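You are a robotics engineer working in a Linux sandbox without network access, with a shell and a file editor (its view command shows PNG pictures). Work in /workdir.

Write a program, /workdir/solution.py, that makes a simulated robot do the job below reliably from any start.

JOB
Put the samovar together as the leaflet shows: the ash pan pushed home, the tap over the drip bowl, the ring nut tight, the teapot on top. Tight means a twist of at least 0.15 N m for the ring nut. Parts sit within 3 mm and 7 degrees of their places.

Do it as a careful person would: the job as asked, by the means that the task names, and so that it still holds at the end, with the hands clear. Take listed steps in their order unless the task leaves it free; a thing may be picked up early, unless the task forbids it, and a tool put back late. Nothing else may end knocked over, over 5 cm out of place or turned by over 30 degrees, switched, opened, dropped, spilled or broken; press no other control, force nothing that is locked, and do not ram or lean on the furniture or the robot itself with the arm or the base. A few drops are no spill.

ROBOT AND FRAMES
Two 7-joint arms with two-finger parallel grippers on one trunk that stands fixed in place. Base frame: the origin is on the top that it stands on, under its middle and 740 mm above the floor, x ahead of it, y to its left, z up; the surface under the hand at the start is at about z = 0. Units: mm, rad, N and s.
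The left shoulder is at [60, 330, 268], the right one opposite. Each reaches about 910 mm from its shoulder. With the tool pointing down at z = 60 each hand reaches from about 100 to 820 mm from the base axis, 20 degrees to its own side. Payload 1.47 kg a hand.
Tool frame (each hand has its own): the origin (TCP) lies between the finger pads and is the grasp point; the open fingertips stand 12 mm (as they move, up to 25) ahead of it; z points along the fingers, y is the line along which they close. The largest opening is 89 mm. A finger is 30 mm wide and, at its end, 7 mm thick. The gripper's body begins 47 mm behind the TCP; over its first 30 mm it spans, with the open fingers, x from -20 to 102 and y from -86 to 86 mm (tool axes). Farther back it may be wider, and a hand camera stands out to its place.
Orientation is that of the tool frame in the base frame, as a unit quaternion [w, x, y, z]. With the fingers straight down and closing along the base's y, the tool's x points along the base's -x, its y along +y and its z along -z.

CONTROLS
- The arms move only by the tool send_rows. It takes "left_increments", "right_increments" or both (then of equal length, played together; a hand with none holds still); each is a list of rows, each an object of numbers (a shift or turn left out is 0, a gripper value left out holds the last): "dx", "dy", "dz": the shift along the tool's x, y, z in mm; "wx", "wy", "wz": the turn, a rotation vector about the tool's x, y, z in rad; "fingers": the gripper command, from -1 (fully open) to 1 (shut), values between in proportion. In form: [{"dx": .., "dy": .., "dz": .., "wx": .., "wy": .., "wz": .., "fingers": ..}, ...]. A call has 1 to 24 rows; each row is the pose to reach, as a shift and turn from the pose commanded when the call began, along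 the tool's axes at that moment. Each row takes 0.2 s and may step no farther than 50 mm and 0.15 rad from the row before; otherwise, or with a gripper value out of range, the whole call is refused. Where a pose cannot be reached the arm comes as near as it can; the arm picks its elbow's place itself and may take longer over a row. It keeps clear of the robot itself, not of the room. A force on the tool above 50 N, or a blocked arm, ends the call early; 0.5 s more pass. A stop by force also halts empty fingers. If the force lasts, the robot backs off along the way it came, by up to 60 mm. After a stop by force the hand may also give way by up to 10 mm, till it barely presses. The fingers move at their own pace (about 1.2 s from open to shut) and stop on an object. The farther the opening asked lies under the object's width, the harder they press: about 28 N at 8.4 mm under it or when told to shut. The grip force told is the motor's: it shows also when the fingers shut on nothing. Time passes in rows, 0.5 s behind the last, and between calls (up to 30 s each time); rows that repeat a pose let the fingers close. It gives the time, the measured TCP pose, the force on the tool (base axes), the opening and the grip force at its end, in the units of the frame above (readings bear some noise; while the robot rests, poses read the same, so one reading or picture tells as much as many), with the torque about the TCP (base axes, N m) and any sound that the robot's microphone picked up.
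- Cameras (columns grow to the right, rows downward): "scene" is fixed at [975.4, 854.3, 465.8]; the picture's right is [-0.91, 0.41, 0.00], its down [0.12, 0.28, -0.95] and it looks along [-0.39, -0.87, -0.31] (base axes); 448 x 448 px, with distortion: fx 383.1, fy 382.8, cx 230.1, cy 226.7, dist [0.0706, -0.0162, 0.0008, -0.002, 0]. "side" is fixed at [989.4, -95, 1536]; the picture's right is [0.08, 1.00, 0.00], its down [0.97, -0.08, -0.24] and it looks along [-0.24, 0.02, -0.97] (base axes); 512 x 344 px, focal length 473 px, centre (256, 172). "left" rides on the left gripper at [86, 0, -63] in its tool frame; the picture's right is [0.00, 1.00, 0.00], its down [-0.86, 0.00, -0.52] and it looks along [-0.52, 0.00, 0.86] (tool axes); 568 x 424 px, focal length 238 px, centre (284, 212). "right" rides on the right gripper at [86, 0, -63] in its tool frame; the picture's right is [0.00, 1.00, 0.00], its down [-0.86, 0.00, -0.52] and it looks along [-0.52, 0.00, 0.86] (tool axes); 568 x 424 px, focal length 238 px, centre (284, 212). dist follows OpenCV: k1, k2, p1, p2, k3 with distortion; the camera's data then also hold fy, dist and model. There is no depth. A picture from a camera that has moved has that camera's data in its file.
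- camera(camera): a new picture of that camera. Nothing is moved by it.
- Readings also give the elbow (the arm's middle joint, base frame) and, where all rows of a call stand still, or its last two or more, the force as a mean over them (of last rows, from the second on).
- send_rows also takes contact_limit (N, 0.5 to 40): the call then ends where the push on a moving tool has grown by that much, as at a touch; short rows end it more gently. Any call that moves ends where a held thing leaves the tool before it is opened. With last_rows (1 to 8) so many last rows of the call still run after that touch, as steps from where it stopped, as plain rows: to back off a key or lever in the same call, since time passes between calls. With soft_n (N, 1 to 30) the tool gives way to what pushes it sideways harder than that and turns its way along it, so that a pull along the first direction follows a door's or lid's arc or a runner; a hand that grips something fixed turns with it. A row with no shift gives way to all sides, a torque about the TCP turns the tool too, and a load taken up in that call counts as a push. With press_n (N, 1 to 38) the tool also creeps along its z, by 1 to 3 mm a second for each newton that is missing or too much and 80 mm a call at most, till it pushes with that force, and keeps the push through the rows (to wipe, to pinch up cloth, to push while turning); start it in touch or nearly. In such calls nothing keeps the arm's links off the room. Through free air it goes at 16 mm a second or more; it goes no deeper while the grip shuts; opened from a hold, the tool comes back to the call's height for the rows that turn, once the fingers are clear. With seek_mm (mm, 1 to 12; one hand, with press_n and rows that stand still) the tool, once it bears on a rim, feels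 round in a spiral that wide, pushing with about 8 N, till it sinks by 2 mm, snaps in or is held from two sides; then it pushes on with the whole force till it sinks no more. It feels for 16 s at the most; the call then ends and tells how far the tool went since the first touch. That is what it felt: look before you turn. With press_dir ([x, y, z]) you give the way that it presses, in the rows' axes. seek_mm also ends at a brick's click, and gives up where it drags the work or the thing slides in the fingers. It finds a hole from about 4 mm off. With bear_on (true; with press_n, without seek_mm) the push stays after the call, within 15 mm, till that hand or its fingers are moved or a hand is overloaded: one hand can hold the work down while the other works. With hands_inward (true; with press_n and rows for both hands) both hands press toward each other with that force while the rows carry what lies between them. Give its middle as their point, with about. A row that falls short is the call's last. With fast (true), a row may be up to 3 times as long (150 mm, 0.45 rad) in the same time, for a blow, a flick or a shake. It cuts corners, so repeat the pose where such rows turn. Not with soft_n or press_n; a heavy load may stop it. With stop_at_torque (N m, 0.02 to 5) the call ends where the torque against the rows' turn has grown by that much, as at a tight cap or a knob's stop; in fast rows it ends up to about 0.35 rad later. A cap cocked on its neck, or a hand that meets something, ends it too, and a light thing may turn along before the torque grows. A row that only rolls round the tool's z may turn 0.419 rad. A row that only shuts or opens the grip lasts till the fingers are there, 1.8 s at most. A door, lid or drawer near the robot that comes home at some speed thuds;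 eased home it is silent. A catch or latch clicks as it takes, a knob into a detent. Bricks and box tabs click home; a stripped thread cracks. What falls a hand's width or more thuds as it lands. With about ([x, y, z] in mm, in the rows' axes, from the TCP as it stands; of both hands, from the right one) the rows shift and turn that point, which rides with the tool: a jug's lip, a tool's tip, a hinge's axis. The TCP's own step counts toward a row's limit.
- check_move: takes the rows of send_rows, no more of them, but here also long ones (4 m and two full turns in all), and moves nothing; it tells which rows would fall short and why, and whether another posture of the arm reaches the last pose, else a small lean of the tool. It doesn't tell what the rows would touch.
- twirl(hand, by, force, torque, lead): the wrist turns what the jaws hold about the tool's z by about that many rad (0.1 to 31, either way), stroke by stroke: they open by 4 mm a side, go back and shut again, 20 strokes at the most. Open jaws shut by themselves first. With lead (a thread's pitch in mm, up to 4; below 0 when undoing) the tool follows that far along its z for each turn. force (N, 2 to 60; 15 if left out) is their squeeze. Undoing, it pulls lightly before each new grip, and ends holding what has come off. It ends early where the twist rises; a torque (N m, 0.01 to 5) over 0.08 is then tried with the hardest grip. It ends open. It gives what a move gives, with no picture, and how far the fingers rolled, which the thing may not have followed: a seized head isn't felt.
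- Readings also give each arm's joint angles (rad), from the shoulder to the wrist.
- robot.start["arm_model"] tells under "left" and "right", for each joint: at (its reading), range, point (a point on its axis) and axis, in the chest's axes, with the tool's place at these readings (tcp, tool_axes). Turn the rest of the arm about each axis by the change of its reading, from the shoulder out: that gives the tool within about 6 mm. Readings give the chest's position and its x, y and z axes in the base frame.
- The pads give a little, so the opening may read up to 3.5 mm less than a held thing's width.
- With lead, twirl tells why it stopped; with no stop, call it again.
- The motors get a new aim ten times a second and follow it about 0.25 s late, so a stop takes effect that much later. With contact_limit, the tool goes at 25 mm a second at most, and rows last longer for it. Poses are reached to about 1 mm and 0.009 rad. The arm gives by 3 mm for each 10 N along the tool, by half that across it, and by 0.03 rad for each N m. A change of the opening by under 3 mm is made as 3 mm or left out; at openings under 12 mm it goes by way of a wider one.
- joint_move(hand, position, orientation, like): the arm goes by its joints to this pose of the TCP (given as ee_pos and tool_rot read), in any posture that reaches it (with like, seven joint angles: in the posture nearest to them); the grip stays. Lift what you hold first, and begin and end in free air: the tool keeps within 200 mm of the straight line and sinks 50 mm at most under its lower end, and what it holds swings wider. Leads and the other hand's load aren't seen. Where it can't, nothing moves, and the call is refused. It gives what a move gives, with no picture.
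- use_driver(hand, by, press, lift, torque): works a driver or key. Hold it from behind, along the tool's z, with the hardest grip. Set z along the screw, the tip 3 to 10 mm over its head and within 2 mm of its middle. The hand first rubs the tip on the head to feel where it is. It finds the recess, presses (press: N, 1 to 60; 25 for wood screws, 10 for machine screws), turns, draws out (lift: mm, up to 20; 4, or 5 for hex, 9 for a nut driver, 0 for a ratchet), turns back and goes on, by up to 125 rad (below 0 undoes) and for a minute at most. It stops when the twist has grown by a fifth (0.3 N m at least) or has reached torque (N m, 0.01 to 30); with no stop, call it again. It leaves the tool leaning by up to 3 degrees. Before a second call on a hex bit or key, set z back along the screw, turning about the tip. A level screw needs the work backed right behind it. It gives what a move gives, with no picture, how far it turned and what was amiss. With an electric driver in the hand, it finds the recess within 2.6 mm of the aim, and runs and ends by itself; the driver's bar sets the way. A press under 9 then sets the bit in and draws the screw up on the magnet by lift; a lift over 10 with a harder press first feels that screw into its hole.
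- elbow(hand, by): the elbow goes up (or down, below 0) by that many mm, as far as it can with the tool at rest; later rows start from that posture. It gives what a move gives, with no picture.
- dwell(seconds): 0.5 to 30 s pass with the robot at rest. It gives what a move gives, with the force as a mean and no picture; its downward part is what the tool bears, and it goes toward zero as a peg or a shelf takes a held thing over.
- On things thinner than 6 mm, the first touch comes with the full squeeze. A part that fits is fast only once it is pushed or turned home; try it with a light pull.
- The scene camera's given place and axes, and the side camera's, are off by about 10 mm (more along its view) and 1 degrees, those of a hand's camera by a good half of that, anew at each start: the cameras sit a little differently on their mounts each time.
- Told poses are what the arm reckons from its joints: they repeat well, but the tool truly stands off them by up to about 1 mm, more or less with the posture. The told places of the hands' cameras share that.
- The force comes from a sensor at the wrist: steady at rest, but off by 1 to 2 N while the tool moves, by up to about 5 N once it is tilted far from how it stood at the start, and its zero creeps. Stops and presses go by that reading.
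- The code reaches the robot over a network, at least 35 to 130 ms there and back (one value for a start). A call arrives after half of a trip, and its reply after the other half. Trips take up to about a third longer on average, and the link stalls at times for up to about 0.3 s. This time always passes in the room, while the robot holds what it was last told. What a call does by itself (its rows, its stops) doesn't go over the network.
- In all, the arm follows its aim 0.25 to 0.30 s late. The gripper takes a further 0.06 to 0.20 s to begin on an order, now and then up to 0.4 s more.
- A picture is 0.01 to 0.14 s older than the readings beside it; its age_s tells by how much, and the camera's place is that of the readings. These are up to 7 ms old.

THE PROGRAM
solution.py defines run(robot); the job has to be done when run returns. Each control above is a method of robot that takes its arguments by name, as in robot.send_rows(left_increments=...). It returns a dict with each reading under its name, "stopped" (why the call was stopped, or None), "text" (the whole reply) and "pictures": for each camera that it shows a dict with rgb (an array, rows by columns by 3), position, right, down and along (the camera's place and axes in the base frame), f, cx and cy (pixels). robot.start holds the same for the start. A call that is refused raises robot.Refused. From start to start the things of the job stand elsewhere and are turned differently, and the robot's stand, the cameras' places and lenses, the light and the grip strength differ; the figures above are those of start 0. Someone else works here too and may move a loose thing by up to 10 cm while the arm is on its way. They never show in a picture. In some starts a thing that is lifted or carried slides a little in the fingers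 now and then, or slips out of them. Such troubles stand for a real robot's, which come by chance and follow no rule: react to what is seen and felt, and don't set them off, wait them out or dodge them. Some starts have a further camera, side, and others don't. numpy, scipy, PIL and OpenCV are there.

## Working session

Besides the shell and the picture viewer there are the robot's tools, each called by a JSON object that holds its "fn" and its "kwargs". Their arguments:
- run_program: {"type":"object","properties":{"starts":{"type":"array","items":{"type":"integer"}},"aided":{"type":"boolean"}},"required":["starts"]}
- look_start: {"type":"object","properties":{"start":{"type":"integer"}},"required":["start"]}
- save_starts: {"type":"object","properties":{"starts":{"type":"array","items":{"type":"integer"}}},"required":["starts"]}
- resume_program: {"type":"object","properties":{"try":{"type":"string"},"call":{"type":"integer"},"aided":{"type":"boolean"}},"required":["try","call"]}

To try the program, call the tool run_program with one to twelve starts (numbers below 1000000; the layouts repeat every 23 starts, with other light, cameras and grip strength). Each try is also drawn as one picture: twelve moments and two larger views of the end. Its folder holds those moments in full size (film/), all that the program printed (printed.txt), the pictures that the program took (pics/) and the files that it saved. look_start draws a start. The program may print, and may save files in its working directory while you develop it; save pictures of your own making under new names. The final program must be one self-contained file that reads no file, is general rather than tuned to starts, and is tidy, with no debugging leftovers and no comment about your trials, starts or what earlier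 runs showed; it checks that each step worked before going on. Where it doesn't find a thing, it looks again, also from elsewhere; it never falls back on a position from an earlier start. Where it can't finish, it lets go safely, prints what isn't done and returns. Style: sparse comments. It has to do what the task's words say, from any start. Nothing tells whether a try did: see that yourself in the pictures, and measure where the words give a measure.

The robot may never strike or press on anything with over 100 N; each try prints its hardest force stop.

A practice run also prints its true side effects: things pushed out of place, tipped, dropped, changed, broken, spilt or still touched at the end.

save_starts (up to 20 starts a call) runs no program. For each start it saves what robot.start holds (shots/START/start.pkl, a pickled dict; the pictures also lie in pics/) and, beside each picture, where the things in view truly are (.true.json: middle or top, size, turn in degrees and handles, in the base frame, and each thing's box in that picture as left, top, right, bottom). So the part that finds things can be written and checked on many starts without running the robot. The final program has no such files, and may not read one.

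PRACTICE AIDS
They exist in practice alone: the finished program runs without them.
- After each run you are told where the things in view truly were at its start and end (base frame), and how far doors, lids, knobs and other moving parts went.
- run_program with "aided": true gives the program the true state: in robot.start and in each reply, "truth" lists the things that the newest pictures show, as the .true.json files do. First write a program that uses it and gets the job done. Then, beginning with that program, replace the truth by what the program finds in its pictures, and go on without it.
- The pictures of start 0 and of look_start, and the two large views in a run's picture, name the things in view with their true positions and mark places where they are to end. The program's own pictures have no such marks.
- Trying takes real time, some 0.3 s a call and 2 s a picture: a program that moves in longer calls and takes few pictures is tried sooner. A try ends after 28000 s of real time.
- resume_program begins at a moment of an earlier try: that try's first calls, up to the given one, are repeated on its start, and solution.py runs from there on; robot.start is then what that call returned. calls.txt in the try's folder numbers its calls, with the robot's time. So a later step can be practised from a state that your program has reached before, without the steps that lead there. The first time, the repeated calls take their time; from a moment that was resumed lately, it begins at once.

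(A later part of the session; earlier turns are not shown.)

```bash
cd /workdir; cat src/f_plan.py src/g_hand.py
```

```text
# ---------------------------------------------------------------- planning

ROOMY = 20.
BACK = 70
HOVER = 22


def carried(T, balls):
    return np.einsum('nab,kb->nka', T[:, :3, :3], balls[:, :3]) + T[:, None, :3, 3]


def backed(T, distance):
    return shifted(T, -distance * T[..., :3, 2])


def raised(T, height):
    return shifted(T, height * UP)


def strain(q):
    """How near postures come to stretched, singular or limited ones."""
    return (6 * (1 - q[..., 3]).clip(0) + .25 * abs(q[..., 4]) + 5 * (.4 - abs(q[..., 5])).clip(0)
            + .05 * abs(q[..., 6]) + (abs(q[..., 6]) - 2.5).clip(0))


def shortest_path(cost):
    """The nodes from 0 to 1; none if there is no way."""
    length, before = dijkstra(cost, indices=1, return_predecessors=True)
    path = [0] if np.isfinite(length[0]) else []
    while path and path[-1] != 1:
        path.append(before[path[-1]])
    return path


class Planner:
    """Chooses grips, viewpoints and paths that keep clear of everything whose pose is known."""

    def __init__(self, hands, things):
        self.hands, self.things, self.ignored = hands, things, []

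    def known(self, *but):
        return [t for t in self.things if t.pose is not None and t not in (*but, *self.ignored)]

    def room(self, hand, q, width, things, target=None, load=None):
        """For each posture its spare room to each thing, to the table and to the other arm."""
        T, grip = hand.arm.pose(q), gripper_balls(width)
        p = np.concatenate([hand.arm.balls(q), carried(T, grip)], 1)
        r = np.r_[hand.arm.radii, grip[:, 3]]
        other = self.hands[hand is self.hands[0]]
        p2 = np.r_[other.arm.balls(other.q)[0], apply(other.pose, [(20, 0, -70), (0, 0, -20)])]
        gaps = [(norm(p[:, r > 15, None] - p2, axis=3) - r[r > 15, None] - np.r_[other.arm.radii, 95, 65])
                .min((1, 2)) - 20, (p[..., 2] - r - np.where(r > 15, 24, 0)).min(1)]
        if load:
            p, r = np.concatenate([p, carried(T @ hand.held, load.balls)], 1), np.r_[r, load.balls[:, 3]]
        for thing in things:
            local, far = apply(inv(thing.pose), p), ROOMY + thing.margin
            near, gap = within(local, thing.shape.bounds, r + far), np.full(p.shape[:2], far)
            if near.any():
                radii = np.broadcast_to(r, near.shape)[near]
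                gap[near] = thing.shape.distance(local[near], radii + far) - radii
            gaps.append(gap.min(1) - (-1 if thing is target else thing.margin))
        return np.array(gaps).T.clip(None, ROOMY)

    def rate(self, hand, legs, target=None):
        """Costs of alternative ways through legs of (poses, width, things); also the postures at the first leg."""
        first, ok = hand.arm.solve(legs[0][0])
        live = np.flatnonzero(ok)
        q, worst = first[live], np.zeros(len(live))
        for T, width, things in legs:
            if len(live):
                step, ok = hand.arm.solve(T[live], q)
                gaps = self.room(hand, step, width, things, target)
                ok &= (abs(step - q).max(1) < 1.2) & (gaps.min(1) > 0)
                worst = np.maximum(worst, strain(step) + (6 / (gaps.clip(0) + 3) - 6 / (ROOMY + 3)).sum(1))
                live, q, worst = live[ok], step[ok], worst[ok]
        cost = np.full(len(first), np.inf)
        cost[live] = worst
        return cost, first

    def rate_takes(self, hand, part, T):
        legs = [(backed(T, d), part.opening, self.known()) for d in (0, 15, 32, 50, BACK)]
        return self.rate(hand, legs + [(raised(T, z), part.width, self.known(part)) for z in (25, 60)], part)[0]

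    def rate_puts(self, hand, part, T, entry):
        things = self.known(part)
        legs = [(backed(T, d), part.width + 10, things) for d in (0, 20, 45, BACK)]
        legs += [(shifted(T, t * entry), part.width, things) for t in np.arange(1, 0, -25 / (norm(entry) + 1))[::-1]]
        return self.rate(hand, legs + [(raised(shifted(T, entry), HOVER), part.width, things)])[0]

    def takes(self, hand, part):
        """Tool poses (turn, grip) that take the part where it lies, and their costs."""
        turned = np.concatenate([part.twins(part.pose @ upright((0, 0, 0), a)) for a in part.play])
        T = turned[:, None] @ part.grips
        cost = self.rate_takes(hand, part, T.reshape(-1, 4, 4)).reshape(T.shape[:2])
        for R in part.tried:
            cost += .7 * ((T[..., :3, :3] * R).sum((2, 3)) > 2.8)
        return T, cost + part.awkward + 8 * abs(part.play).repeat(part.turns)[:, None]

    def puts(self, hand, part, place, entry, grips):
        """The part's poses at `place` (twin), and the costs (twin, grip) of putting it there."""
        twins = part.twins(place)
        T = twins[:, None] @ grips
        return twins, self.rate_puts(hand, part, T.reshape(-1, 4, 4), entry).reshape(T.shape[:2])

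    def can_take(self, part):
        return any(np.isfinite(self.takes(hand, part)[1]).any() for hand in self.hands)

    def can_put(self, part):
        return any(np.isfinite(self.puts(hand, part, *part.lead_in(), part.grips)[1]).any() for hand in self.hands)

    def transfer(self, part, place, entry, takes=None):
        """The best (hand, tool pose, grip) that takes the part so that it can be put at `place`, or None."""
        best, least = None, np.inf
        for hand, (T, cost) in zip(self.hands, takes or [self.takes(hand, part) for hand in self.hands]):
            usable = np.isfinite(cost).any(0)
            if usable.any():
                cost = cost[:, usable] + self.puts(hand, part, place, entry, part.grips[usable])[1].min(0)
                if cost.min() < least:
                    i, j = np.unravel_index(cost.argmin(), cost.shape)
                    best, least = (hand, T[:, usable][i, j], part.grips[usable][j]), cost.min()
        return best

    def without(self, things, test):
        self.ignored = things
        passed, self.ignored = test(), []
        return passed

    def blockers(self, test, suspects):
        """The fewest and smallest suspects that have to go for the test to pass; none if that isn't enough."""
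        if not self.without(suspects, test):
            return []
        for part in sorted(suspects, key=lambda part: -part.shape.radius):
            rest = [p for p in suspects if p is not part]
            if self.without(rest, test):
                suspects = rest
        return suspects

    def free_spots(self, part, board, shunned):
        """Level poses on the board where the part would stand free, the likeliest first."""
        cell, corner = 4, board.shape.bounds[0, :2] - 120
        size = (-2 * corner / cell).astype(int)

        def cells(p):
            return tuple(np.moveaxis(((p[..., :2] - corner) / cell).astype(int).clip(0, size - 1), -1, 0))

        back, free = inv(board.pose), np.ones(size, np.uint8)
        for thing in self.known(part, board):
            cv2.fillConvexPoly(free, cv2.convexHull(np.int32(cells(apply(back @ thing.pose, thing.shape.skin))).T
                                                    [:, ::-1].copy()), 0)
        space = cell * cv2.distanceTransform(free, cv2.DIST_L2, 5)
        (x, y, top), yaws = board.shape.bounds[1] - 3, np.arange(0, 360, 30 if part.turns < ROUND else 360)
        T = np.array([upright((a, b, top), rad(yaw)) for a in np.arange(-x, x, 20) for b in np.arange(-y, y, 20)
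                      for yaw in yaws])
        foot = carried(T, part.balls[part.balls[:, 2] < 5])
        T = T[(abs(foot[..., :2]) < [x - 8, y - 8]).all((1, 2))]
        gap = space[cells(carried(T, part.balls))].min(1)
        T, gap = board.pose @ T[gap > 12], gap[gap > 12]
        p = T[:, :2, 3]
        cost = (150 / gap.clip(0, 50) + (200 - norm(p - shunned[:2], axis=1)).clip(0) / 25
                + (norm(p, axis=1) - 620).clip(0) / 40 + norm(p - part.pose[:2, 3], axis=1) / 200)
        while len(T):
            spot = T[cost.argmin()]
            yield spot
            unlike = (norm(T[:, :2, 3] - spot[:2, 3], axis=1) > 50) | (T[:, :2, 0] @ spot[:2, 0] < .8)
            T, cost = T[unlike], cost[unlike]

    def viewpoint(self, hand, target, distance, part=None, besides=()):
        """The cheapest (cost, posture) for a picture of the target from a direction unlike `besides`."""
        R = np.array([hand_axes(rad(h), rad(p)) for h in range(0, 360, 30) for p in (-12, 3, 18, 45, 60, 72)])
        sight = R @ unit(MOUNT[:3, :3] @ [0, -.15, 1])
        eye = target - distance * sight
        T = np.array([frame(e - r @ MOUNT[:3, 3], r) for e, r in zip(eye, R)])
        q, ok = hand.arm.solve(T)
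        cost = strain(q) + .4 * abs(q - hand.q).max(1) + 6 * (sight[:, 2] + .85).clip(0)
        for other in besides:
            cost += 30 * (sight @ unit(target - other) - .78).clip(0)
        for thing in self.known(part):
            back = inv(thing.pose)
            for k in np.flatnonzero(ok):
                spots = target + 20 * ring_points(1, 0, np.arange(5) * 1.26) - 25 * sight[k]
                cost[k] += 5 * thing.shape.hides(apply(back, spots), apply(back, eye[k])).mean()
        ok[ok] = self.room(hand, q[ok], hand.width, self.known()).min(1) > 16
        cost[~ok] = np.inf
        return cost.min(), q[cost.argmin()]

    def route(self, hand, goal):
        """Postures that lead to the goal by straight moves of the joints, or None."""
        things, (start, end) = self.known(hand.load), hand.arm.pose([hand.q, goal])
        stops, seeds = [], []
        for T, q in (start, hand.q), (end, goal):
            inward = unit((hand.arm.shoulder - T[:3, 3]) * [1, 1, 0])
            for lift, pull in product((70, 150, 250, 360), (0, 90, 200)):
                stops.append(shifted(T, lift * UP + pull * inward))
                seeds.append(q)
        long_way = -2 * np.pi * np.sign(yaw_of(end @ inv(start)))
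        for t, height, swing in product((.17, .33, .5, .67, .83), (300, 440), (0, long_way)):
            T = between(start, end, t)
            inward = unit((hand.arm.shoulder - T[:3, 3]) * [1, 1, 0])
            stops.append(frame([*(T[:3, 3] + 70 * inward)[:2], height], about_z(t * swing) @ T[:3, :3]))
            seeds.append(hand.q + t * (goal - hand.q))
        q, ok = hand.arm.solve(stops, np.array(seeds))
        nodes = np.r_[[hand.q, goal], q[ok & (np.array(stops)[:, 2, 3] < 700)]]
        spare = self.room(hand, nodes, hand.width, things, load=hand.load).min(1)
        for gap, lean in (15, .4), (7, 1):
            cost = 1 + abs(nodes[:, None] - nodes).max(2) + .1 * norm(nodes[:, None] - nodes, axis=2)
            blocked = np.r_[False, False, spare[2:] < gap]
            cost[blocked], cost[:, blocked] = np.inf, np.inf
            while path := shortest_path(cost):
                for a, b in zip(path, path[1:]):
                    if not self.passable(hand, nodes[a], nodes[b], spare[[a, b]], things, gap, lean):
                        cost[a, b] = cost[b, a] = np.inf
                        break
                else:
                    return nodes[path[1:]]
        return None

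    def passable(self, hand, a, b, spare, things, gap, lean):
        t = np.linspace(0, 1, int(25 * abs(b - a).sum() ** .7) + 6)[:, None]
        q = a + t * (b - a)
        T = hand.arm.pose(q)
        p = T[:, :3, 3]
        stray = norm(p - p[0] - t * (p[-1] - p[0]), axis=1).max()
        if stray > 170 or p[:, 2].min() < min(p[[0, -1], 2]) - 35 or p[:, 0].min() < min(230, *p[[0, -1], 0]) - 1:
            return False
        if hand.load:
            tilt = np.arccos((T @ hand.held)[:, 2, 2].clip(-1, 1))
            if tilt.max() > max(tilt[[0, -1]]) + lean:
                return False
        need = np.min([gap + 0 * t[:, 0], spare[0] - 1 + .25 * norm(p - p[0], axis=1),
                       spare[1] - 1 + .25 * norm(p - p[-1], axis=1)], 0)
        return bool((self.room(hand, q, hand.width, things, load=hand.load).min(1) >= need).all())


# ---------------------------------------------------------------- hands

# edges of one open finger in the tool frame: from, to, samples, dark side
FINGER_EDGES = [((-13.3, -44.35, 3.9), (-13.3, -44.35, -23.2), 14, 1),
                ((3.1, -44.35, 9.85), (-12.8, -44.35, 9.85), 8, 1),
                ((16.23, -48.8, 9.68), (16.23, -47.2, 9.68), 3, 1),
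                ((17.22, -50.89, 8.75), (17.22, -51.1, -4.9), 5, -1),
                ((9.63, -57.62, -9.65), (9.52, -57.81, -26.05), 9, -1),
                ((9.61, -63.87, -35.18), (10.31, -73.06, -45.17), 10, -1)]


def camera_mount(pictures):
    """The hand camera's true pose on the gripper, from pictures of the open fingers."""
    edges = [(np.add(a, t * np.subtract(b, a)) * [1, m, 1], np.subtract(b, a) * [1, m, 1] / 100, dark * m)
             for a, b, count, dark in FINGER_EDGES for m in (1, -1) for t in spread(count, 1)]
    p, tangent, dark = map(np.array, zip(*edges))
    focal, middle = pictures[0]['f'], np.array([pictures[0]['cx'], pictures[0]['cy']]) - .5
    greys = [blur(picture['rgb'].astype(np.float32).mean(2), .6) for picture in pictures]
    shade = blur(np.median(greys, 0), 1.5)

    def mount(x):
        return MOUNT @ frame(x[:3], turn(x[3:6] / 100))

    def project(x, points):
        c = apply(inv(mount(x)), points)
        return c[:, :2] / c[:, 2:] * focal + middle

    def outward(x):
        u = project(x, p)
        return u, across(u, project(x, p + tangent)) * dark[:, None]

    def stands_out(x):
        u, n = outward(x)
        inner, outer = sample(shade, u - 3 * n), sample(shade, u + 3 * n)
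        return np.mean((outer - inner) / (outer + inner + 10) * (outer > 0))

    x = max(np.random.default_rng(0).normal(size=(2000, 7)) * [4.5, 4.5, 5.5, .3, .3, .3, 0], key=stands_out)
    for reach in (10, 6, 4, 2.5, 2):
        u, n = outward(x)
        offset, i, seen = np.arange(-reach - 1, reach + 1.1, .5), np.arange(len(u)), []
        for grey in greys:
            profile = sample(grey, u[:, None] + offset[:, None] * n[:, None])
            rise = profile[:, 2:] - profile[:, :-2]
            k = (rise * np.exp(-(profile[:, :-2] - 90).clip(0) / 30))[:, 1:-1].argmax(1) + 1
            k = (k + (rise[i, k + 1] > rise[i, k])).clip(1, rise.shape[1] - 2)
            a, b, c = rise[i, k - 1], rise[i, k], rise[i, k + 1]
            peak = offset[k + 1] + .25 * ((c - a) / np.maximum(2 * b - a - c, 1e-3)).clip(-2, 2)
            sure = (b > 8) & (b >= a) & (b >= c) & (u[:, 1] < len(grey) - 4)
            seen.append((p[sure], (u + n * peak[:, None])[sure], n[sure]))
        points, pixels, normals = map(np.concatenate, zip(*seen))
        x = least_squares(lambda x: np.r_[((project(x, points) - pixels) * normals).sum(1) + x[6],
                                          x * [.05, .05, .05, .5, .5, .5, 3]],
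                          x, loss='soft_l1' if reach > 3 else 'cauchy', f_scale=reach / 8).x
    return mount(x)


def tool_pose(picture):
    u, _, v = np.linalg.svd(np.transpose([picture['right'], picture['down'], picture['along']]))
    return frame(picture['position'], u @ v) @ inv(MOUNT)


class Hand:
    """One arm with its gripper and camera. `load` is the part it holds, `held` that part's pose in the tool."""

    def __init__(self, robot, name):
        self.robot, self.name = robot, name
        chest = frame(robot.start['chest position'], np.transpose(robot.start['chest axes']))
        self.arm = Arm(robot.start['arm_model'][name], chest)
        self.mount, self.load, self.held, self.hold = MOUNT, None, None, 0
        self.read(robot.start)
        self.aim = self.pose[:3, :3]

    def read(self, reply):
        w, x, y, z = reply[self.name + '_tool_rot']
        self.pose = frame(reply[self.name + '_ee_pos'], Rotation.from_quat([x, y, z, w]).as_matrix())
        self.q, self.force = np.array(reply[self.name + '_joint angles']), np.array(reply[self.name + '_force'])
        self.width = min(max(reply[self.name + '_width'], 0), WIDEST)
        return reply

    def rows(self, rows, **options):
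        return self.read(self.robot.send_rows(**{self.name + '_increments': rows}, **options))

    def move(self, T, pace=20, **options):
        """Go straight to the pose; tells whether it got there unstopped."""
        shift = self.aim.T @ (T[:3, 3] - self.pose[:3, 3])
        twist = self.aim.T @ turn_of(T[:3, :3] @ self.pose[:3, :3].T)
        count = int(min(max(norm(shift) / pace, norm(twist) / .08), 22)) + 1
        keys = 'dx', 'dy', 'dz', 'wx', 'wy', 'wz'
        rows = [dict(zip(keys, (np.r_[shift, twist] * (k + 1) / count).tolist())) for k in range(count)]
        stopped = self.rows(rows + rows[-1:], **options)['stopped']
        self.aim = self.aim @ turn(twist)
        if norm(turn_of(self.aim.T @ self.pose[:3, :3])) > .03:
            self.aim = self.pose[:3, :3]
        return not stopped

    def jump(self, q):
        """Go to the posture by a straight move of the joints; tells whether it got there unstopped."""
        T = self.arm.pose(q)[0]
        x, y, z, w = Rotation.from_matrix(T[:3, :3]).as_quat().tolist()
        try:
            reply = self.read(self.robot.joint_move(hand=self.name, position=T[:3, 3].tolist(),
                                                    orientation=[w, x, y, z], like=q.tolist()))
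        except self.robot.Refused:
            steps = np.linspace(self.q, q, int(4 * abs(q - self.q).max()) + 3)[1:]
            return all(self.move(step, 35) for step in self.arm.pose(steps))
        self.aim = self.pose[:3, :3] if reply['stopped'] else T[:3, :3]
        return not reply['stopped']

    def grip(self, width):
        self.rows([{'fingers': float(np.clip(1 - 2 * width / WIDEST, -1, 1))}] * 2)

    def twirl(self, torque):
        """Screw on what is between the fingers; tells whether it came to a stop."""
        reply = self.read(self.robot.twirl(hand=self.name, by=12, force=20, torque=torque, lead=3))
        self.aim = self.pose[:3, :3]
        return 'twist' in (reply['stopped'] or '')

    def resists(self, width, torque):
        """Whether what is between the fingers withstands that twist."""
        self.grip(width - 10)
        reply = self.rows([{'wz': .02 * k} for k in range(1, 13)], stop_at_torque=torque)
        self.grip(width + 8)
        self.aim = self.pose[:3, :3]
        return 'torque' in (reply['stopped'] or '')

    def slipped(self):
        return self.load is not None and self.width < self.hold - 3

    def check_grip(self):
        if self.slipped():
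            raise self.let_go().missed('slipped out')

    def let_go(self):
        part, self.load = self.load, None
        part.pose = self.pose @ self.held
        self.grip(part.width + 10)
        self.back_off()
        return part

    def back_off(self):
        self.move(backed(self.pose, 25), 8)
        self.move(backed(self.pose, BACK - 25))

    def picture(self):
        picture = self.robot.camera(camera=self.name)['pictures'][self.name]
        self.pose = tool_pose(picture)
        return picture

    def view(self, picture):
        pose = tool_pose(picture)
        return View(picture, pose @ self.mount, [apply(pose, c) for c in gripper_corners(self.width)])

    def look(self):
        return self.view(self.picture())
```

```bash
cd /workdir; cat src/h_job.py; cat devtail.py
```

```text
# ---------------------------------------------------------------- the table

FREE = 10, 10, 10, .3, .3, .3
LEVEL = 5, 5, .7, .003, .003, .1
SLIDING = 20, 20, .5, .002, .002, .1
WIDE, FINE = (5, 3, 2, 1.3, .8), (1.3, .8)
GOOD, SURE, FOUND = .3, .42, .45
TABLE = 100, 870, -770, 770
# camera place (y toward the hand's own side), heading and pitch
OVERVIEW = [((330, 300, 570), 0, 14), ((440, 130, 470), 180, 25), ((440, 420, 500), -150, 35),
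            ((600, 490, 420), -70, 25), ((700, 320, 400), 0, 14), ((700, 90, 400), 0, 14), ((540, 260, 420), 0, 27)]


def around(p, x, y):
    return p[0] - x, p[0] + x, p[1] - y, p[1] + y


def best_fit(fits):
    return max(fits, key=lambda found: found[1], default=(None, 0))


class Station:
    """The robot and what it knows of the table: moving about and finding things."""

    def __init__(self, robot):
        self.robot = robot
        self.hands = [Hand(robot, name) for name in HANDS]
        self.base, self.parts = make_parts()
        self.board, self.leaflet, self.stand = make_fixtures()
        self.unseen = Part('unseen', Shape(200, air=[box(170, 850, -700, 700, 0, 275)]), margin=0)
        self.unseen.pose, self.doubts = np.eye(4), []
        self.plan = Planner(self.hands, [self.unseen, self.board, self.leaflet, self.stand, self.base] + self.parts)

    def assembly(self):
        return [self.base] + [part for part in self.parts if part.placed]

    def loose(self):
        return [part for part in self.parts if not part.placed]

    # moving

    def go(self, hand, q):
        path = self.plan.route(hand, q)
        if path is None:
            raise Setback('no clear way for the arm')
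        for stop in path:
            arrived = hand.jump(stop)
            hand.check_grip()
            if not arrived:
                raise Setback('the arm was stopped on its way')

    def go_to(self, hand, T):
        q, ok = hand.arm.solve(T)
        if not ok[0]:
            raise Setback('out of reach')
        self.go(hand, q[0])

    def rest(self, hand):
        return frame(hand.arm.shoulder + [250, np.copysign(130, hand.arm.shoulder[1]), 250], hand_axes(0, 0))

    def park(self, hand):
        if norm(hand.pose[:3, 3] - self.rest(hand)[:3, 3]) > 20:
            self.go_to(hand, self.rest(hand))

    def use(self, hand):
        self.park(self.hands[hand is self.hands[0]])
        return hand

    def hand_at_work(self):
        return max(self.hands, key=lambda hand: norm(hand.pose[:3, 3] - self.rest(hand)[:3, 3]))

    def hand_near(self, p):
        return self.use(min(self.hands, key=lambda hand: norm(hand.arm.shoulder - p)))

    @contextmanager
    def as_if_parked(self):
        actual = [(hand.q, hand.pose) for hand in self.hands]
        for hand in self.hands:
            hand.pose = self.rest(hand)
            hand.q = hand.arm.solve(hand.pose)[0][0]
        try:
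            yield
        finally:
            for hand, state in zip(self.hands, actual):
                hand.q, hand.pose = state

    # seeing

    def overview(self, hand):
        """Pictures of the hand's half of the table from high up."""
        side, pictures = np.sign(hand.arm.shoulder[1]), [hand.picture()]
        for (x, y, z), heading, pitch in OVERVIEW:
            R = hand_axes(side * rad(heading), rad(pitch))
            q, ok = hand.arm.solve([frame([x, side * y, z + lift] - R @ MOUNT[:3, 3], R) for lift in (0, 70, 140)])
            ok &= self.plan.room(self.use(hand), q, hand.width, self.plan.known()).min(1) > 5
            if ok.any():
                self.go(hand, q[ok.argmax()])
                pictures.append(hand.picture())
        return pictures

    def views_at(self, hand, target, distance, count, part=None):
        views = []
        for _ in range(count):
            for more in (0, 60, 130):
                cost, q = self.plan.viewpoint(hand, target, distance + more, part, [v.eye for v in views])
                if cost < 8:
                    break
            if np.isfinite(cost):
                self.go(hand, q)
                views.append(hand.look())
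        return views

    def views_of(self, part, hand):
        return self.views_at(hand, apply(part.pose, part.sight), 130 + 1.3 * part.shape.radius, 2, part)

    def refit(self, part, views, give=FREE, start=None, **options):
        start = part.pose if start is None else start
        M, match = fit([(part.shape, start)], views, bodies(self.plan.known(part, self.board)), give, **options)
        return M @ start, match

    def settle(self, part, views, start):
        """The best fit of a loose part near that pose, stood level where it nearly is."""
        T, match = best_fit(self.refit(part, views, start=T) for T in [start] + variants(part, start, self.board))
        floor = 12 * (T[2, 3] > 6)
        if tilt_of(T) < .07 and abs(T[2, 3] - floor) < 3:
            T, match = self.refit(part, views, LEVEL, upright([*T[:2, 3], floor], yaw_of(T)), blurs=FINE)
        return T, match

    # finding

    def find_fixtures(self, views, tops):
        board, leaflet = self.board, self.leaflet
        ways = [upright((0, 0, 0), rad(yaw)) for yaw in np.arange(-9, 10, 1.5)]
        T, match = best_fit(self.refit(board, views, SLIDING, T, blurs=WIDE[:-1])
                            for _, T in islice(scan(board.shape, ways, tops, (400, 750, -350, 350)), 4))
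        if match < .2:
            raise Setback('the board was not found')
        board.pose, self.stand.pose = T, T @ frame(self.stand.at)
        for sheet in islice(sloping_sheets(matched_points(views)), 3):
            T, match = best_fit(self.refit(leaflet, views, (8, 8, 5, .03, .03, .03), T, blurs=WIDE[:-1])
                                for T in leaflet_poses(leaflet.shape, *sheet))
            if match > .35 or len(sheet[0]) > 80:
                leaflet.pose = T
                break

    def rated(self, part, views, tops, area, fallen=False):
        """(rating, pose) at the likeliest places that no other thing takes up."""
        found, others = [], self.plan.known(part, self.board, self.stand)
        for _, T in islice(scan(part.shape, stances(part, fallen), tops, area), 25):
            near = nearest_views(views, apply(T, part.shape.centre), 4)
            if near and not any(overlaps(part, T, other) for other in others):
                T, match = self.settle(part, near, self.refit(part, near, start=T, blurs=(3, 2))[0])
                if -4 < apply(T, part.shape.skin)[:, 2].min() < 20:
                    found.append((match + .3 * colour_match(part.shape, T, near), T))
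                if len(found) > 4:
                    break
        return found

    def find(self, parts, views, tops, area):
        """Give the parts the poses that fit best, the big ones first and no two in one place."""
        for part in parts:
            part.pose = None
        big = sorted((part for part in parts if part.shape.radius > 60), key=lambda part: -part.shape.radius)
        ratings = {}
        for group in [[part] for part in big] + [[part for part in parts if part not in big]]:
            for part, (rating, T) in zip(group, shared_out(group, [self.rated(p, views, tops, area) for p in group])):
                part.pose, ratings[part] = T if rating > FOUND else None, rating
        for part in parts:
            if ratings[part] < .6 and part is not self.base:
                for rating, T in self.rated(part, views, tops, area, fallen=True):
                    if rating > max(ratings[part], FOUND) + .05:
                        part.pose, ratings[part] = T, rating
            part.lost = part.pose is None

    def survey(self):
        """Look over the whole table and find all that is loose; the first time also how the cameras sit."""
        views, first = [], self.board.pose is None
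        for hand in self.hands:
            hand.grip(WIDEST)
            self.park(hand)
        for hand in self.hands:
            pictures = self.overview(hand)
            if first:
                hand.mount = camera_mount(pictures)
            views += [hand.view(picture) for picture in pictures]
        self.interpret(views, first)

    def interpret(self, views, first):
        tops, self.unseen.pose = [TopView(view) for view in views], None
        try:
            if first:
                self.find_fixtures(views, tops)
            missing = [self.base] * (first or self.base.lost) + self.loose()
            self.find(missing, views, tops, around(self.board.pose[:3, 3], 260, 560) if first else TABLE)
        finally:
            self.unseen.pose = np.eye(4) if self.base.pose is None else None

    def search(self, part):
        """Find a lost part: near where it was, else anywhere."""
        if part.pose is not None:
            p = part.centre() * [1, 1, 0] + 30 * UP
            views = self.views_at(self.hand_near(p), p, 260 + part.shape.radius, 3, part)
            self.find([part], views, [TopView(view) for view in views], around(p, 150, 150))
        if part.lost:
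            self.survey()
        if part.lost:
            raise Setback(f'the {part.name} was not found')

    def inspect(self, part, hand):
        views = self.views_of(part, hand)
        T, match = self.settle(part, views, part.pose)
        if match < SURE:
            raise part.missed('is not where it was')
        part.pose = T
        return views


# ---- development only
import pickle,time,functools,traceback
np.set_printoptions(precision=1,suppress=True,linewidth=200)
TN={'samovar base':('samovar base',(42.2,0,128)),'ash pan':('ash pan',(0,16.7,17)),'drip bowl':('drip bowl',(0,0,16)),'sealing ring':('sealing ring',(0,0,4)),'samovar tank':('samovar tank',(23,0,59)),'tap key':('tap key',(0,0,26)),'tank lid':('tank lid',(0,0,15)),'ring nut':('ring nut',(0,0,9)),'crown':('samovar crown',(0,0,20)),'teapot':('small teapot',(0,0,33)),'infuser':('tea infuser',(0,0,23)),'teapot lid':('teapot lid',(0,0,21.5)),'leaflet':('samovar leaflet',(0,0,132.5))}
LOGF=open('log.txt','w'); TRUTH={}; FRESH={}; ST=dict(t=0,n=0,pic=0,job=None); T0=time.time()
def log(*a): print(f"{ST['t']:.0f}s#{ST['n']}",*a,file=LOGF,flush=True)
def tpose(name,t,board=None):
    c=np.array(t['centre'],float); d=0
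    if board is not None and t['tilt']>2:
        l=apply(inv(board),c); d=(0 if l[0]>0 else np.pi) if abs(l[0])-165>abs(l[1])-430 else np.sign(l[1])*np.pi/2
    R=turn(rad(t['tilt'])*np.array([-np.sin(d),np.cos(d),0]))@about_z(rad(t['yaw']-90))
    return frame(c-R@TN[name][1],R)
class Proxy:
    def __init__(s,r):
        s.r=r; s.start=r.start; s.Refused=r.Refused
        for t in r.start.get('truth') or []: TRUTH[t['name']]=t
    def __getattr__(s,k):
        def f(**kw):
            ST['n']+=1
            try: r=getattr(s.r,k)(**kw)
            except s.Refused as e: log('  REFUSED',k,e,kw if k=='joint_move' else ''); raise
            ST['t']=r.get('time_s',ST['t'])
            if k=='camera':
                FRESH.clear()
                for t in r.get('truth') or []: TRUTH[t['name']]=FRESH[t['name']]=t
                r['pictures'][kw['camera']]['truth']=dict(FRESH)
                return r
            h=kw.get('hand') or ('left' if 'left_increments' in kw else 'right'); rows=kw.get(h+'_increments')
            if h+'_ee_pos' in r:
                d=np.array([rows[-1].get(a,0) for a in('dx','dy','dz')]) if rows else ''
                x=' qerr %.2f'%abs(np.array(r[h+'_joint angles'])-kw['like']).max() if 'like' in kw else ''
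                log('  ',h[0],k[:5],d,{a:b for a,b in kw.items() if a not in('hand','position','orientation','like',h+'_increments')} or '','at',np.array(r[h+'_ee_pos']),'F',np.array(r[h+'_force']),'w',r[h+'_width'],r[h+'_grasp_force'],x,r['stopped'] or '',np.round(r[h+'_joint angles'],2).tolist() if r['stopped'] and k=='joint_move' else '',*[l for l in r['text'].split('\n') if 'sound' in l.lower() or 'heard' in l.lower()])
            if k in('twirl',) or 'stop_at_torque' in kw: log('    TEXT',r[h+'_wrist_torque'],r['text'][r['text'].find('chest axes'):][60:].replace('\n',' | '))
            return r
        return f
_view=Hand.view
def view(s,picture):
    v=_view(s,picture); pose=tool_pose(picture); v.id=ST['pic']; ST['pic']+=1; j=ST['job']
    pickle.dump(dict(picture={k:picture[k] for k in('f','cx','cy')},png=cv2.imencode('.png',picture['rgb'])[1],pose=pose,mount=s.mount,width=s.width,hand=s.name,truth=picture.get('truth'),call=ST['n'],poses={t.name:t.pose for t in j.plan.things},load=s.load and s.load.name,held=s.held),open(f'view{v.id}.pkl','wb'))
    return v
Hand.view=view
def versus(part,T):
    t=TRUTH.get(TN.get(part.name,[0])[0])
    if not t: return ''
    e=(np.degrees(yaw_of(T))+90-t['yaw']+180/part.turns)%(360/part.turns)-180/part.turns
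    return f"err {apply(T,TN[part.name][1])-t['centre']} tilt {np.degrees(tilt_of(T)):.1f}/{t['tilt']}"+(f" yaw {e:.1f}" if part.turns<ROUND else '')+('' if t['name'] in FRESH else ' (old)')
_refit=Job.refit
def refit(s,part,views,*a,**k):
    T,m=_refit(s,part,views,*a,**k); ST.get('quiet') or log('   fit',part.name,[v.id for v in views],f'm={m:.2f}',T[:3,3],versus(part,T)); return T,m
Job.refit=refit
_fit=fit
def fit(*a,**k):
    r=_fit(*a,**k); ST['m']=r[1]; return r
_sight=Job.sight
def sight(s,part,views,focus):
    M=_sight(s,part,views,focus); log('   sight',f"m={ST['m']:.2f}",apply(M,focus)-focus,'yaw %.1f'%np.degrees(yaw_of(M)),versus(part.on,M@part.on.pose)); return M
Job.sight=sight
_measure=Job.measure
def measure(s,part):
    r=_measure(s,part); t=TRUTH.get(TN[part.name][0]); o=TRUTH.get(TN[part.on.name][0]); h=part.nearest_home()
    log('   MEASURED',part.name,r,h[:3,:3].T@(part.pose[:3,3]-h[:3,3]),'ang %.1f'%np.degrees(apart(part.pose,h)[1]),*(['true',h[:3,:3].T@(tpose(part.name,t)[:3,3]-apply(tpose(part.on.name,dict(o,tilt=0)),part.at)),t['tilt'],versus(part,part.pose)] if t and o else [])); return r
Job.measure=measure
_interpret=Job.interpret
def interpret(s,*a):
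    ST['quiet']=1
    try: _interpret(s,*a)
    finally: ST['quiet']=0
    for p in [s.board,s.leaflet,s.base]+s.loose(): log('   found',p.name,*(['NONE'] if p.pose is None else [p.pose[:3,3],'yaw %.0f tilt %.0f'%(np.degrees(yaw_of(p.pose)),np.degrees(tilt_of(p.pose))),versus(p,p.pose)]))
Job.interpret=interpret
def quietly(name,after):
    f=getattr(Job,name)
    def g(s,*a,**k):
        q=ST.get('quiet'); ST['quiet']=1
        try: r=f(s,*a,**k)
        finally: ST['quiet']=q
        if not q: after(r,*a)
        return r
    setattr(Job,name,g)
quietly('settle',lambda r,p,vs,st:log('   settle',p.name,[v.id for v in vs],f'm={r[1]:.2f}',r[0][:3,3],versus(p,r[0])))
quietly('find',lambda r,ps,*a:[log('   find',p.name,*(['NONE'] if p.pose is None else [p.pose[:3,3],'tilt %.0f'%np.degrees(tilt_of(p.pose)),versus(p,p.pose)])) for p in ps])
def traced(cls,name):
    f=getattr(cls,name)
    def g(s,*a,**k):
        log(name,*[x.name for x in a if hasattr(x,'name')],f'(real {time.time()-T0:.0f} cpu {time.process_time():.0f})')
        try: return f(s,*a,**k)
        except Setback as e:
            if not hasattr(e,'told'): e.told=1; log('SETBACK',name,e); ST.setdefault('sb',[]).append(f"{ST['n']}:{e}")
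            raise
    setattr(cls,name,g)
for n in 'mount fetch grasp insert feed set_down put_away set_aside tighten inspect survey search adjust measure'.split():
    if hasattr(Job,n): traced(Job,n)
_init=Job.__init__
def init(s,robot): _init(s,robot); ST['job']=s
Job.__init__=init
def report(job):
    b=TRUTH.get('samovar base')
    for p in job.parts if b else []:
        t=TRUTH.get(TN[p.name][0])
        if t: log('REL',p.name,apply(inv(tpose('samovar base',b)),tpose(p.name,t)[:3,3]),'yaw',t['yaw']-b['yaw'],'tilt',t['tilt'])
_run=run
def run(robot):
    robot=Proxy(robot)
    try: _run(robot)
    except Exception: log(traceback.format_exc()); print(traceback.format_exc()[-400:])
    report(ST['job']); log('END',ST.get('sb'))
```

```bash
cd /workdir; cat src/i_job.py; cat vw.py ja.py ts.py
```

```text
# ---------------------------------------------------------------- the job

HELD = 2, 2, 2, .08, .08, .08
STANDING = 3, 3, .3, .002, .002, .01
SEATED = 3, 3, .4, .004, .004, .1
NUDGES = [0 * UP] * 2 + [ring_points(r, 0, 2.4 * k) for k, r in enumerate(np.linspace(1.2, 4, 10))]
TRIES = 8
TIGHT = .2


def apart(A, B):
    return norm(A[:3, 3] - B[:3, 3]), norm(turn_of(A[:3, :3] @ B[:3, :3].T))


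class Job(Station):
    """Taking, putting and checking the parts."""

    # taking

    def choose(self, part, place, entry):
        with self.as_if_parked():
            choice = self.plan.transfer(part, place, entry)
        if choice is None:
            raise Setback(f'no grip for the {part.name}')
        return choice

    def fetch(self, part, place, entry):
        """Lift the part with a grip that suits the place; returns the hand."""
        views = self.inspect(part, self.use(self.choose(part, place, entry)[0]))
        hand, T, grip = self.choose(part, place, entry)
        self.go_to(self.use(hand), backed(T, BACK))
        hand.grip(part.opening)
        view = hand.look()
        pose, match = self.settle(part, views + [view], part.pose)
        fresh = self.refit(part, [view], (1, 1, 1, .02, .02, .02), pose, blurs=FINE)[1]
        planned, T = T, pose @ inv(part.pose) @ T
        if min(match, fresh) < GOOD or np.any(np.greater(apart(T, planned), (4, .15))):
            raise Setback(f'the {part.name} has moved')
        part.pose = pose
        self.grasp(part, hand, T, grip)
        for height, pace in (15, 5), (45, 12):
            hand.move(raised(hand.pose, height), pace)
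            hand.check_grip()
        self.check_load(hand, hand.look())
        return hand

    def grasp(self, part, hand, T, grip):
        part.tried.append(T[:3, :3])
        if not (hand.move(backed(T, 35), contact_limit=8) and hand.move(T, 5, contact_limit=6)):
            hand.move(backed(T, BACK))
            raise Setback(f'the fingers met something at the {part.name}')
        hand.grip(part.width - part.squeeze)
        if abs(hand.width - part.width + 1.5) > 3.5:
            hand.grip(part.opening)
            hand.move(backed(T, BACK))
            raise Setback(f'the grip missed the {part.name}')
        hand.load, hand.hold, hand.held = part, hand.width, inv(hand.pose) @ T @ inv(grip)
        hand.held[1, 3] -= (hand.held @ grip)[1, 3]

    def check_load(self, hand, view):
        """Update how the load sits in the fingers."""
        hand.check_grip()
        part = hand.load
        T, match = self.refit(part, [view], HELD, hand.pose @ hand.held, blurs=WIDE)
        if match < SURE:
            starts = [raised(hand.pose @ frame(R=about_y(swing)) @ hand.held, -slide)
                      for swing, slide in product((0, -.2, .2, -.4, .4), (0, 8))]
            slid = best_fit(self.refit(part, [view], HELD, start, blurs=WIDE) for start in starts[1:])
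            T, match = slid if slid[1] > match + .08 else (T, match)
        if match < .22:
            raise Setback(f'the {part.name} has shifted in the fingers')
        hand.held, part.pose = inv(hand.pose) @ T, T

    # putting

    def carry(self, hand, place, entry):
        """Bring the load over the start of its way in; returns the pose it is to get."""
        twins, cost = self.plan.puts(hand, hand.load, place, entry, inv(hand.held)[None])
        q, _ = hand.arm.solve(raised(shifted(twins, entry), HOVER) @ inv(hand.held))
        cost = cost[:, 0] + .3 * abs(q - hand.q).max(1)
        if not np.isfinite(cost.min()):
            raise Setback(f'the {hand.load.name} cannot be put with this grip')
        self.go(hand, q[cost.argmin()])
        return twins[cost.argmin()]

    def sight(self, part, views, focus):
        """The correction to the pose of the samovar, without the part, that these views give near `focus`."""
        group = [other for other in self.assembly() if other is not part]
        M, match = fit(bodies(group), views, bodies(self.plan.known(self.board, *group)), STANDING, focus=focus)
        if match < .12 and len(self.assembly()) < 5:
            raise self.base.missed('is not where it was')
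        return M if match > GOOD else np.eye(4)

    def sight_in(self, hand, goal, entry):
        view = hand.look()
        self.check_load(hand, view)
        return self.sight(hand.load, [view], goal[:3, 3] + entry) @ goal

    def feed(self, hand, goal, entry, start):
        """Move the load by feel from `start` on its way in to the goal; if it sticks, try again beside that."""
        part, way, seen = hand.load, unit(entry), goal
        float_by, beyond = (1.5 * UP, 2) if way[2] == 0 else (0 * UP, 0 if part.drop else 3)
        for nudge in NUDGES:
            hand.move(shifted(seen, start + 2 * UP + nudge) @ inv(hand.held), 5, contact_limit=5)
            hand.check_grip()
            hand.move(shifted(seen, float_by + nudge - beyond * way) @ inv(hand.held), 10, contact_limit=part.push)
            hand.check_grip()
            if ((hand.pose @ hand.held)[:3, 3] - seen[:3, 3]) @ way < part.short:
                hand.let_go()
                return
            hand.move(shifted(seen, entry + (2 + 4 * way[2]) * UP + nudge) @ inv(hand.held), 10)
            seen, start = self.sight_in(hand, goal, entry), entry
        hand.move(raised(hand.pose, HOVER), 8)
        raise Setback(f'the {part.name} will not go in')

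    @contextmanager
    def placing(self, hand):
        """What leaves the fingers on its way in counts as placed until a look says otherwise."""
        part, part.placed = hand.load, False
        try:
            yield
        except Setback:
            if hand.load:
                raise
        part.placed, part.lost, part.margin = True, False, 1
        part.pose = part.nearest_home()

    def insert(self, hand):
        place, entry = hand.load.lead_in()
        seen = goal = self.carry(hand, place, entry)
        with self.placing(hand):
            for height in (HOVER, 8):
                hand.move(shifted(seen, entry + height * UP) @ inv(hand.held), 8, contact_limit=8)
                seen = self.sight_in(hand, goal, entry)
            self.feed(hand, seen, entry, entry)

    def set_down(self, hand, spot):
        goal = self.carry(hand, spot, 0 * UP)
        with suppress(Setback):
            self.check_load(hand, hand.look())
        if hand.load and hand.move(raised(goal, 8) @ inv(hand.held), 8, contact_limit=6):
            hand.move(raised(goal, -4) @ inv(hand.held), 4, contact_limit=5)
        if hand.load:
            hand.let_go()

    def put_away(self, hand):
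        """Get rid of the load: on a free spot if there is one, else on what lies below."""
        part = hand.load
        spots = islice(self.plan.free_spots(part, self.board, self.base.pose[:3, 3]), 60)
        grip = inv(hand.held)[None]
        for spot in islice((T for T in spots if np.isfinite(self.plan.puts(hand, part, T, 0 * UP, grip)[1]).any()), 3):
            with suppress(Setback):
                self.set_down(hand, spot)
            if not hand.load:
                return
        lowest = apply(hand.pose @ hand.held, part.shape.skin)[:, 2].min()
        hand.move(raised(hand.pose, -lowest), 10, contact_limit=5)
        hand.let_go().lost = True

    # checking

    def measure(self, part):
        """Look at a placed part; tells whether it sits as it should."""
        views = self.views_of(part, self.hand_at_work())
        M = self.sight(part, views, part.centre())
        for other in self.assembly():
            other.pose = M @ other.pose
        home, entry = part.nearest_home(), part.home()[:3, :3] @ part.entry
        part.pose, match = self.refit(part, views, SEATED, home)
        steps = np.arange(0, norm(entry) + 1, 12) if match < SURE else [0]
        T, loose_match = best_fit(self.refit(part, views, FREE, shifted(home, s * unit(entry))) for s in steps)
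        if loose_match > match + .08:
            part.pose, match = T, loose_match
        if match < GOOD:
            part.placed, part.margin = False, 4
            raise part.missed('is not in its place')
        distance, angle = apart(part.pose, part.nearest_home())
        return distance < part.leeway and angle < rad(4.5)

    def adjust(self, part):
        """Take a part that sits badly and put it right."""
        hand, T, grip = self.choose(part, part.pose, 0 * UP)
        self.go_to(self.use(hand), backed(T, BACK))
        hand.grip(part.opening)
        goal, entry = raised(part.nearest_home(), part.drop), part.lead_in()[1]
        depth = max((part.pose[:3, 3] - goal[:3, 3]) @ unit(entry), 0)
        self.grasp(part, hand, T, grip)
        with self.placing(hand):
            hand.move(raised(hand.pose, 2), 2)
            self.feed(hand, goal, entry, depth * unit(entry))

    def confirm(self, part):
        for _ in range(2):
            if self.measure(part):
                return
            self.adjust(part)
        if not self.measure(part):
            if apart(part.pose, part.nearest_home())[0] > 5:
                raise Setback(f'the {part.name} will not sit in its place')
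            self.doubts.append(f'the {part.name} sits a little off its place')

    def tighten(self, nut):
        T = np.array([nut.home() @ G for G in pinches((0, 0, 11), 12, nut.width, range(0, 360, 30), [0])])
        with self.as_if_parked():
            cost = np.array([self.plan.rate_takes(hand, nut, T) for hand in self.hands])
        if not np.isfinite(cost.min()):
            raise Setback('the ring nut is out of reach')
        hand, T = self.use(self.hands[cost.min(1).argmin()]), T[cost.min(0).argmin()]
        self.go_to(hand, backed(T, BACK))
        hand.grip(nut.width + 12)
        try:
            view = hand.look()
            nut.pose = raised(nut.home(), 6)
            M = self.sight(nut, [view], nut.centre())
            hand.move(M @ T, 8, contact_limit=6)
            hand.grip(nut.width - 4)
            if abs(hand.width - nut.width + 1) > 2.5:
                nut.placed = False
                raise nut.missed('is not on the chimney')
            if not any(hand.twirl(TIGHT + .05) and hand.resists(nut.width, TIGHT) for _ in range(6)):
                raise Setback('the ring nut will not get tight')
        finally:
            hand.grip(nut.width + 12)
            hand.back_off()
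        nut.pose = nut.home()

    # making way

    def set_aside(self, part, wanted):
        """Move the part to a free spot where the test `wanted` passes."""
        with self.as_if_parked():
            takes, pose = [self.plan.takes(hand, part) for hand in self.hands], part.pose
            for spot in islice(self.plan.free_spots(part, self.board, self.base.pose[:3, 3]), 80):
                if self.plan.transfer(part, spot, 0 * UP, takes):
                    part.pose = spot
                    suits, part.pose = wanted(), pose
                    if suits:
                        break
            else:
                raise Setback(f'no spot for the {part.name}')
        hand = self.fetch(part, spot, 0 * UP)
        self.set_down(hand, spot)
        part.tried = []
        self.inspect(part, hand)

    def make_way(self, part):
        """Move one thing that keeps the part from going straight to its place; tells whether there was one."""
        plan, loose = self.plan, [p for p in self.loose() if p is not part and p.pose is not None]
        with self.as_if_parked():
            if plan.transfer(part, *part.lead_in()):
                return False
            test = next((partial(can, part) for can in (plan.can_put, plan.can_take) if not can(part)), None)
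            blockers = test and plan.blockers(test, loose)
        if test is None:
            self.set_aside(part, lambda: plan.transfer(part, *part.lead_in()))
        elif blockers:
            self.set_aside(blockers[0], partial(plan.without, blockers[1:], test))
        elif len(self.assembly()) == 1 and test.func == plan.can_put:
            self.set_aside(self.base, partial(plan.without, loose, lambda: all(map(plan.can_put, self.parts[:2]))))
        else:
            self.inspect(part, self.hand_near(part.centre()))
            raise Setback(f'the {part.name} is out of reach')
        return True

    # the steps

    def recover(self, wanted):
        """Empty the hands and find what has been lost."""
        for hand in self.hands:
            if hand.load:
                self.put_away(hand)
        if self.base.lost:
            placed = self.assembly()[1:]
            for part in placed:
                part.pose = None
            self.search(self.base)
            for part in placed:
                part.pose = part.home()
        for part in self.loose():
            if part.lost and (part is wanted or part.pose is not None):
                self.search(part)

    def mount(self, part):
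        self.recover(part)
        if not part.placed:
            for _ in range(5):
                if not self.make_way(part):
                    break
            self.insert(self.fetch(part, *part.lead_in()))
        if part.name == 'ring nut':
            self.tighten(part)
        self.confirm(part)

    def finish(self):
        for hand in self.hands:
            if hand.load:
                self.put_away(hand)
        for hand in self.hands:
            with suppress(Setback):
                self.park(hand)


def persist(step, *args):
    for _ in range(TRIES - 1):
        with suppress(Setback):
            return step(*args)
    return step(*args)


def run(robot):
    job = Job(robot)
    left = list(job.parts)
    try:
        persist(job.survey)
        while left:
            persist(job.mount, left[0])
            left.pop(0)
    except Setback as setback:
        print(f'Stopped: {setback}. Not done: {", ".join(part.name for part in left)}.')
    job.finish()
    for doubt in job.doubts:
        print(f'In doubt: {doubt}.')
import glob,pickle,sys,json,os,time
for f in sorted(glob.glob('/workdir/src/[a-z]_*.py')): exec(compile(open(f).read(),f,'exec'))
np.set_printoptions(precision=1,suppress=True,linewidth=170)
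TN={'samovar base':('samovar base',(42.2,0,128)),'ash pan':('ash pan',(0,16.7,17)),'drip bowl':('drip bowl',(0,0,16)),'sealing ring':('sealing ring',(0,0,4)),'samovar tank':('samovar tank',(23,0,59)),'tap key':('tap key',(0,0,26)),'tank lid':('tank lid',(0,0,15)),'ring nut':('ring nut',(0,0,9)),'crown':('samovar crown',(0,0,20)),'teapot':('small teapot',(0,0,33)),'infuser':('tea infuser',(0,0,23)),'teapot lid':('teapot lid',(0,0,21.5)),'leaflet':('samovar leaflet',(0,0,132.5))}
def tpose(name,t,board=None):
    c=np.array(t['centre'],float); d=0
    if board is not None and t['tilt']>2:
        l=apply(inv(board),c); d=(0 if l[0]>0 else np.pi) if abs(l[0])-165>abs(l[1])-430 else np.sign(l[1])*np.pi/2
    R=turn(rad(t['tilt'])*np.array([-np.sin(d),np.cos(d),0]))@about_z(rad(t['yaw']-90))
    return frame(c-R@TN[name][1],R)
_b,_p=make_parts(); PARTS={p.name:p for p in [_b,*_p,*make_fixtures()]}
def P(n): return [p for k,p in PARTS.items() if k==n or k.endswith(' '+n) or (n=='cap' and k=='teapot lid')][0]
def lv(run,i):
    d=pickle.load(open(f'/workdir/runs/{run}/view{i}.pkl','rb')); pic=dict(d['picture'],rgb=cv2.imdecode(d['png'],1))
    v=View(pic,d['pose']@d['mount'],[apply(d['pose'],c) for c in gripper_corners(d['width'])]); v.d=d; v.raw=pic['rgb']; v.id=i; return v
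def tp(v,n): p=P(n); return tpose(p.name,v.d['truth'][TN[p.name][0]])
def zoom(v,c,span,over=(),size=400,step=2.5,up=True):
    u=v.project(np.array(c,float)); k=size/(span*v.focal/apply(v.back,c)[2])
    d=v.project(np.array(c,float)+UP)-u; a=-np.pi/2-np.arctan2(d[1],d[0]) if up and norm(d)*norm(v.eye-c)/v.focal>.3 else 0
    A=k*np.array([[np.cos(a),-np.sin(a)],[np.sin(a),np.cos(a)]]); M=np.c_[A,size/2-A@u]
    im=cv2.warpAffine((255*(v.raw/255)**.7).astype(np.uint8),M,(size,size),flags=cv2.INTER_CUBIC)
    for sh,T in over:
        p,t,w=sh.outline(apply(inv(T),v.eye),step)
        for q,b in zip(v.project(apply(T,p))@A.T+M[:,2],w): cv2.circle(im,(int(q[0]+.5),int(q[1]+.5)),1,(0,255,0) if b==1 else (0,255,255),-1)
    cv2.putText(im,str(getattr(v,'id','')),(3,14),0,.5,(255,0,255)); return im
def sheet(ims,cols=4,fn='/workdir/v/a.png'):
    cols=min(cols,len(ims)); ims=ims+[ims[0]*0]*(-len(ims)%cols); cv2.imwrite(fn,np.vstack([np.hstack(ims[i:i+cols]) for i in range(0,len(ims),cols)])[...,::-1])
SURVEYS=['008_start1016','008_start1027','008_start1030']+[os.path.basename(r) for r in sorted(glob.glob('/workdir/runs/009*'))]
def survey(run):
    views=[lv(run,i) for i in range(14 if run<'010' else 16)]; T={}
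    for v in views: T.update(v.d['truth'] or {})
    for t in T.values(): t.setdefault('tilt',0)
    d=T['turkish delight box']['centre']; board=frame([d[0]+294,d[1]-285,0])
    poses={n:tpose(n,T[k[0]],board) for n,k in TN.items() if k[0] in T}; poses['board']=board
    return views,poses,T
def closeups(name,runs=None,maxd=260,loose=True):
    """(run,i,dist,elev) of logged views that show the part near"""
    out=[]; p=P(name)
    for r in runs or sorted(glob.glob('/workdir/runs/008*')):
        r=os.path.basename(r)
        for i in range(14,400):
            f=f'/workdir/runs/{r}/view{i}.pkl'
            if not os.path.exists(f): break
            d=pickle.load(open(f,'rb')); t=(d['truth'] or {}).get(TN[p.name][0])
            if not t or t.get('tilt',0)>1 or (loose and t['centre'][2]>75): continue
            C=d['pose']@d['mount']; c=apply(inv(C),t['centre'])
            if norm(c)<maxd and abs(c[0])<.7*c[2] and -.6*c[2]<c[1]<.2*c[2] and d['load']!=p.name: out.append((r,i,round(norm(c)),round(np.degrees(np.arcsin(unit(C[:3,3]-t['centre'])[2])))))
    return out
from vw import *
class R:
    Refused=KeyError
    def __init__(s): s.start=pickle.load(open('shots/0/start.pkl','rb'))
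def job_at(run,i):
    v=lv(run,i); j=Job(R())
    for t in j.plan.things: t.pose=v.d['poses'].get(t.name)
    for h in j.hands:
        h.pose=v.d['pose'] if h.name==v.d['hand'] else j.rest(h); h.q=h.arm.solve(h.pose)[0][0]
        if h.name==v.d['hand']:
            hand=h; h.width=v.d['width']; h.held=v.d['held']; h.load=next((t for t in j.plan.things if t.name==v.d['load']),None)
    return j,hand,v
if __name__=='__main__':
  for i in range(25,45):
    v=lv('008_start1027',i)
    if v.d['call']==119: break
  j,hand,v=job_at('008_start1027',i); print(i,hand.q.round(2).tolist(),hand.pose)
  print([t.name for t in j.plan.known(hand.load)]); print(j.plan.room(hand,hand.q[None],hand.width,j.plan.known(hand.load),load=hand.load))
  for lift in (20,40,70,150,250):
    q,ok=hand.arm.solve(raised(hand.pose,lift),hand.q); print(lift,ok,j.plan.room(hand,q,hand.width,j.plan.known(hand.load),load=hand.load))
from ja import *
def errs(p,T):
    t=T.get(TN[p.name][0])
    if p.pose is None: return 'NONE'
    if not t: return '?'
    e=apply(p.pose,TN[p.name][1])-t['centre']; y=(np.degrees(yaw_of(p.pose))+90-t['yaw']+180/p.turns)%(360/p.turns)-180/p.turns
    return f"{norm(e):.0f}"+(f"/t{np.degrees(tilt_of(p.pose))-t['tilt']:.0f}" if abs(np.degrees(tilt_of(p.pose))-t['tilt'])>4 else '')+(f"/y{y:.0f}" if p.turns<ROUND and abs(y)>4 else '')
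if __name__=='__main__':
  for run in sys.argv[1:]:
    views,poses,T=survey(run); j=Station(R()); t0=time.time(); RT={}
    _r=j.rated
    def rated(part,*a):
        f=_r(part,*a); RT[part.name+('F' if a[-1] else '')]=f; return f
    j.rated=rated
    j.interpret(views,True); out=[]
    for p in [j.leaflet,j.base]+j.parts:
        r=[x[0] for x in RT.get(p.name,[])+RT.get(p.name+'F',[]) if x[1] is p.pose]; o=[x[0] for x in RT.get(p.name,[]) if x[1] is not p.pose]
        out.append(f"{p.name.split()[-1][:4] if p.name!='teapot lid' else 'cap'} {errs(p,T)}"+(f"({100*r[0]:.0f},{100*max(o+[0]):.0f})" if r else '')+('F' if p.name+'F' in RT else ''))
    print(run[9:],int(run[9:])%23,*out,round(time.time()-t0),flush=True)
```

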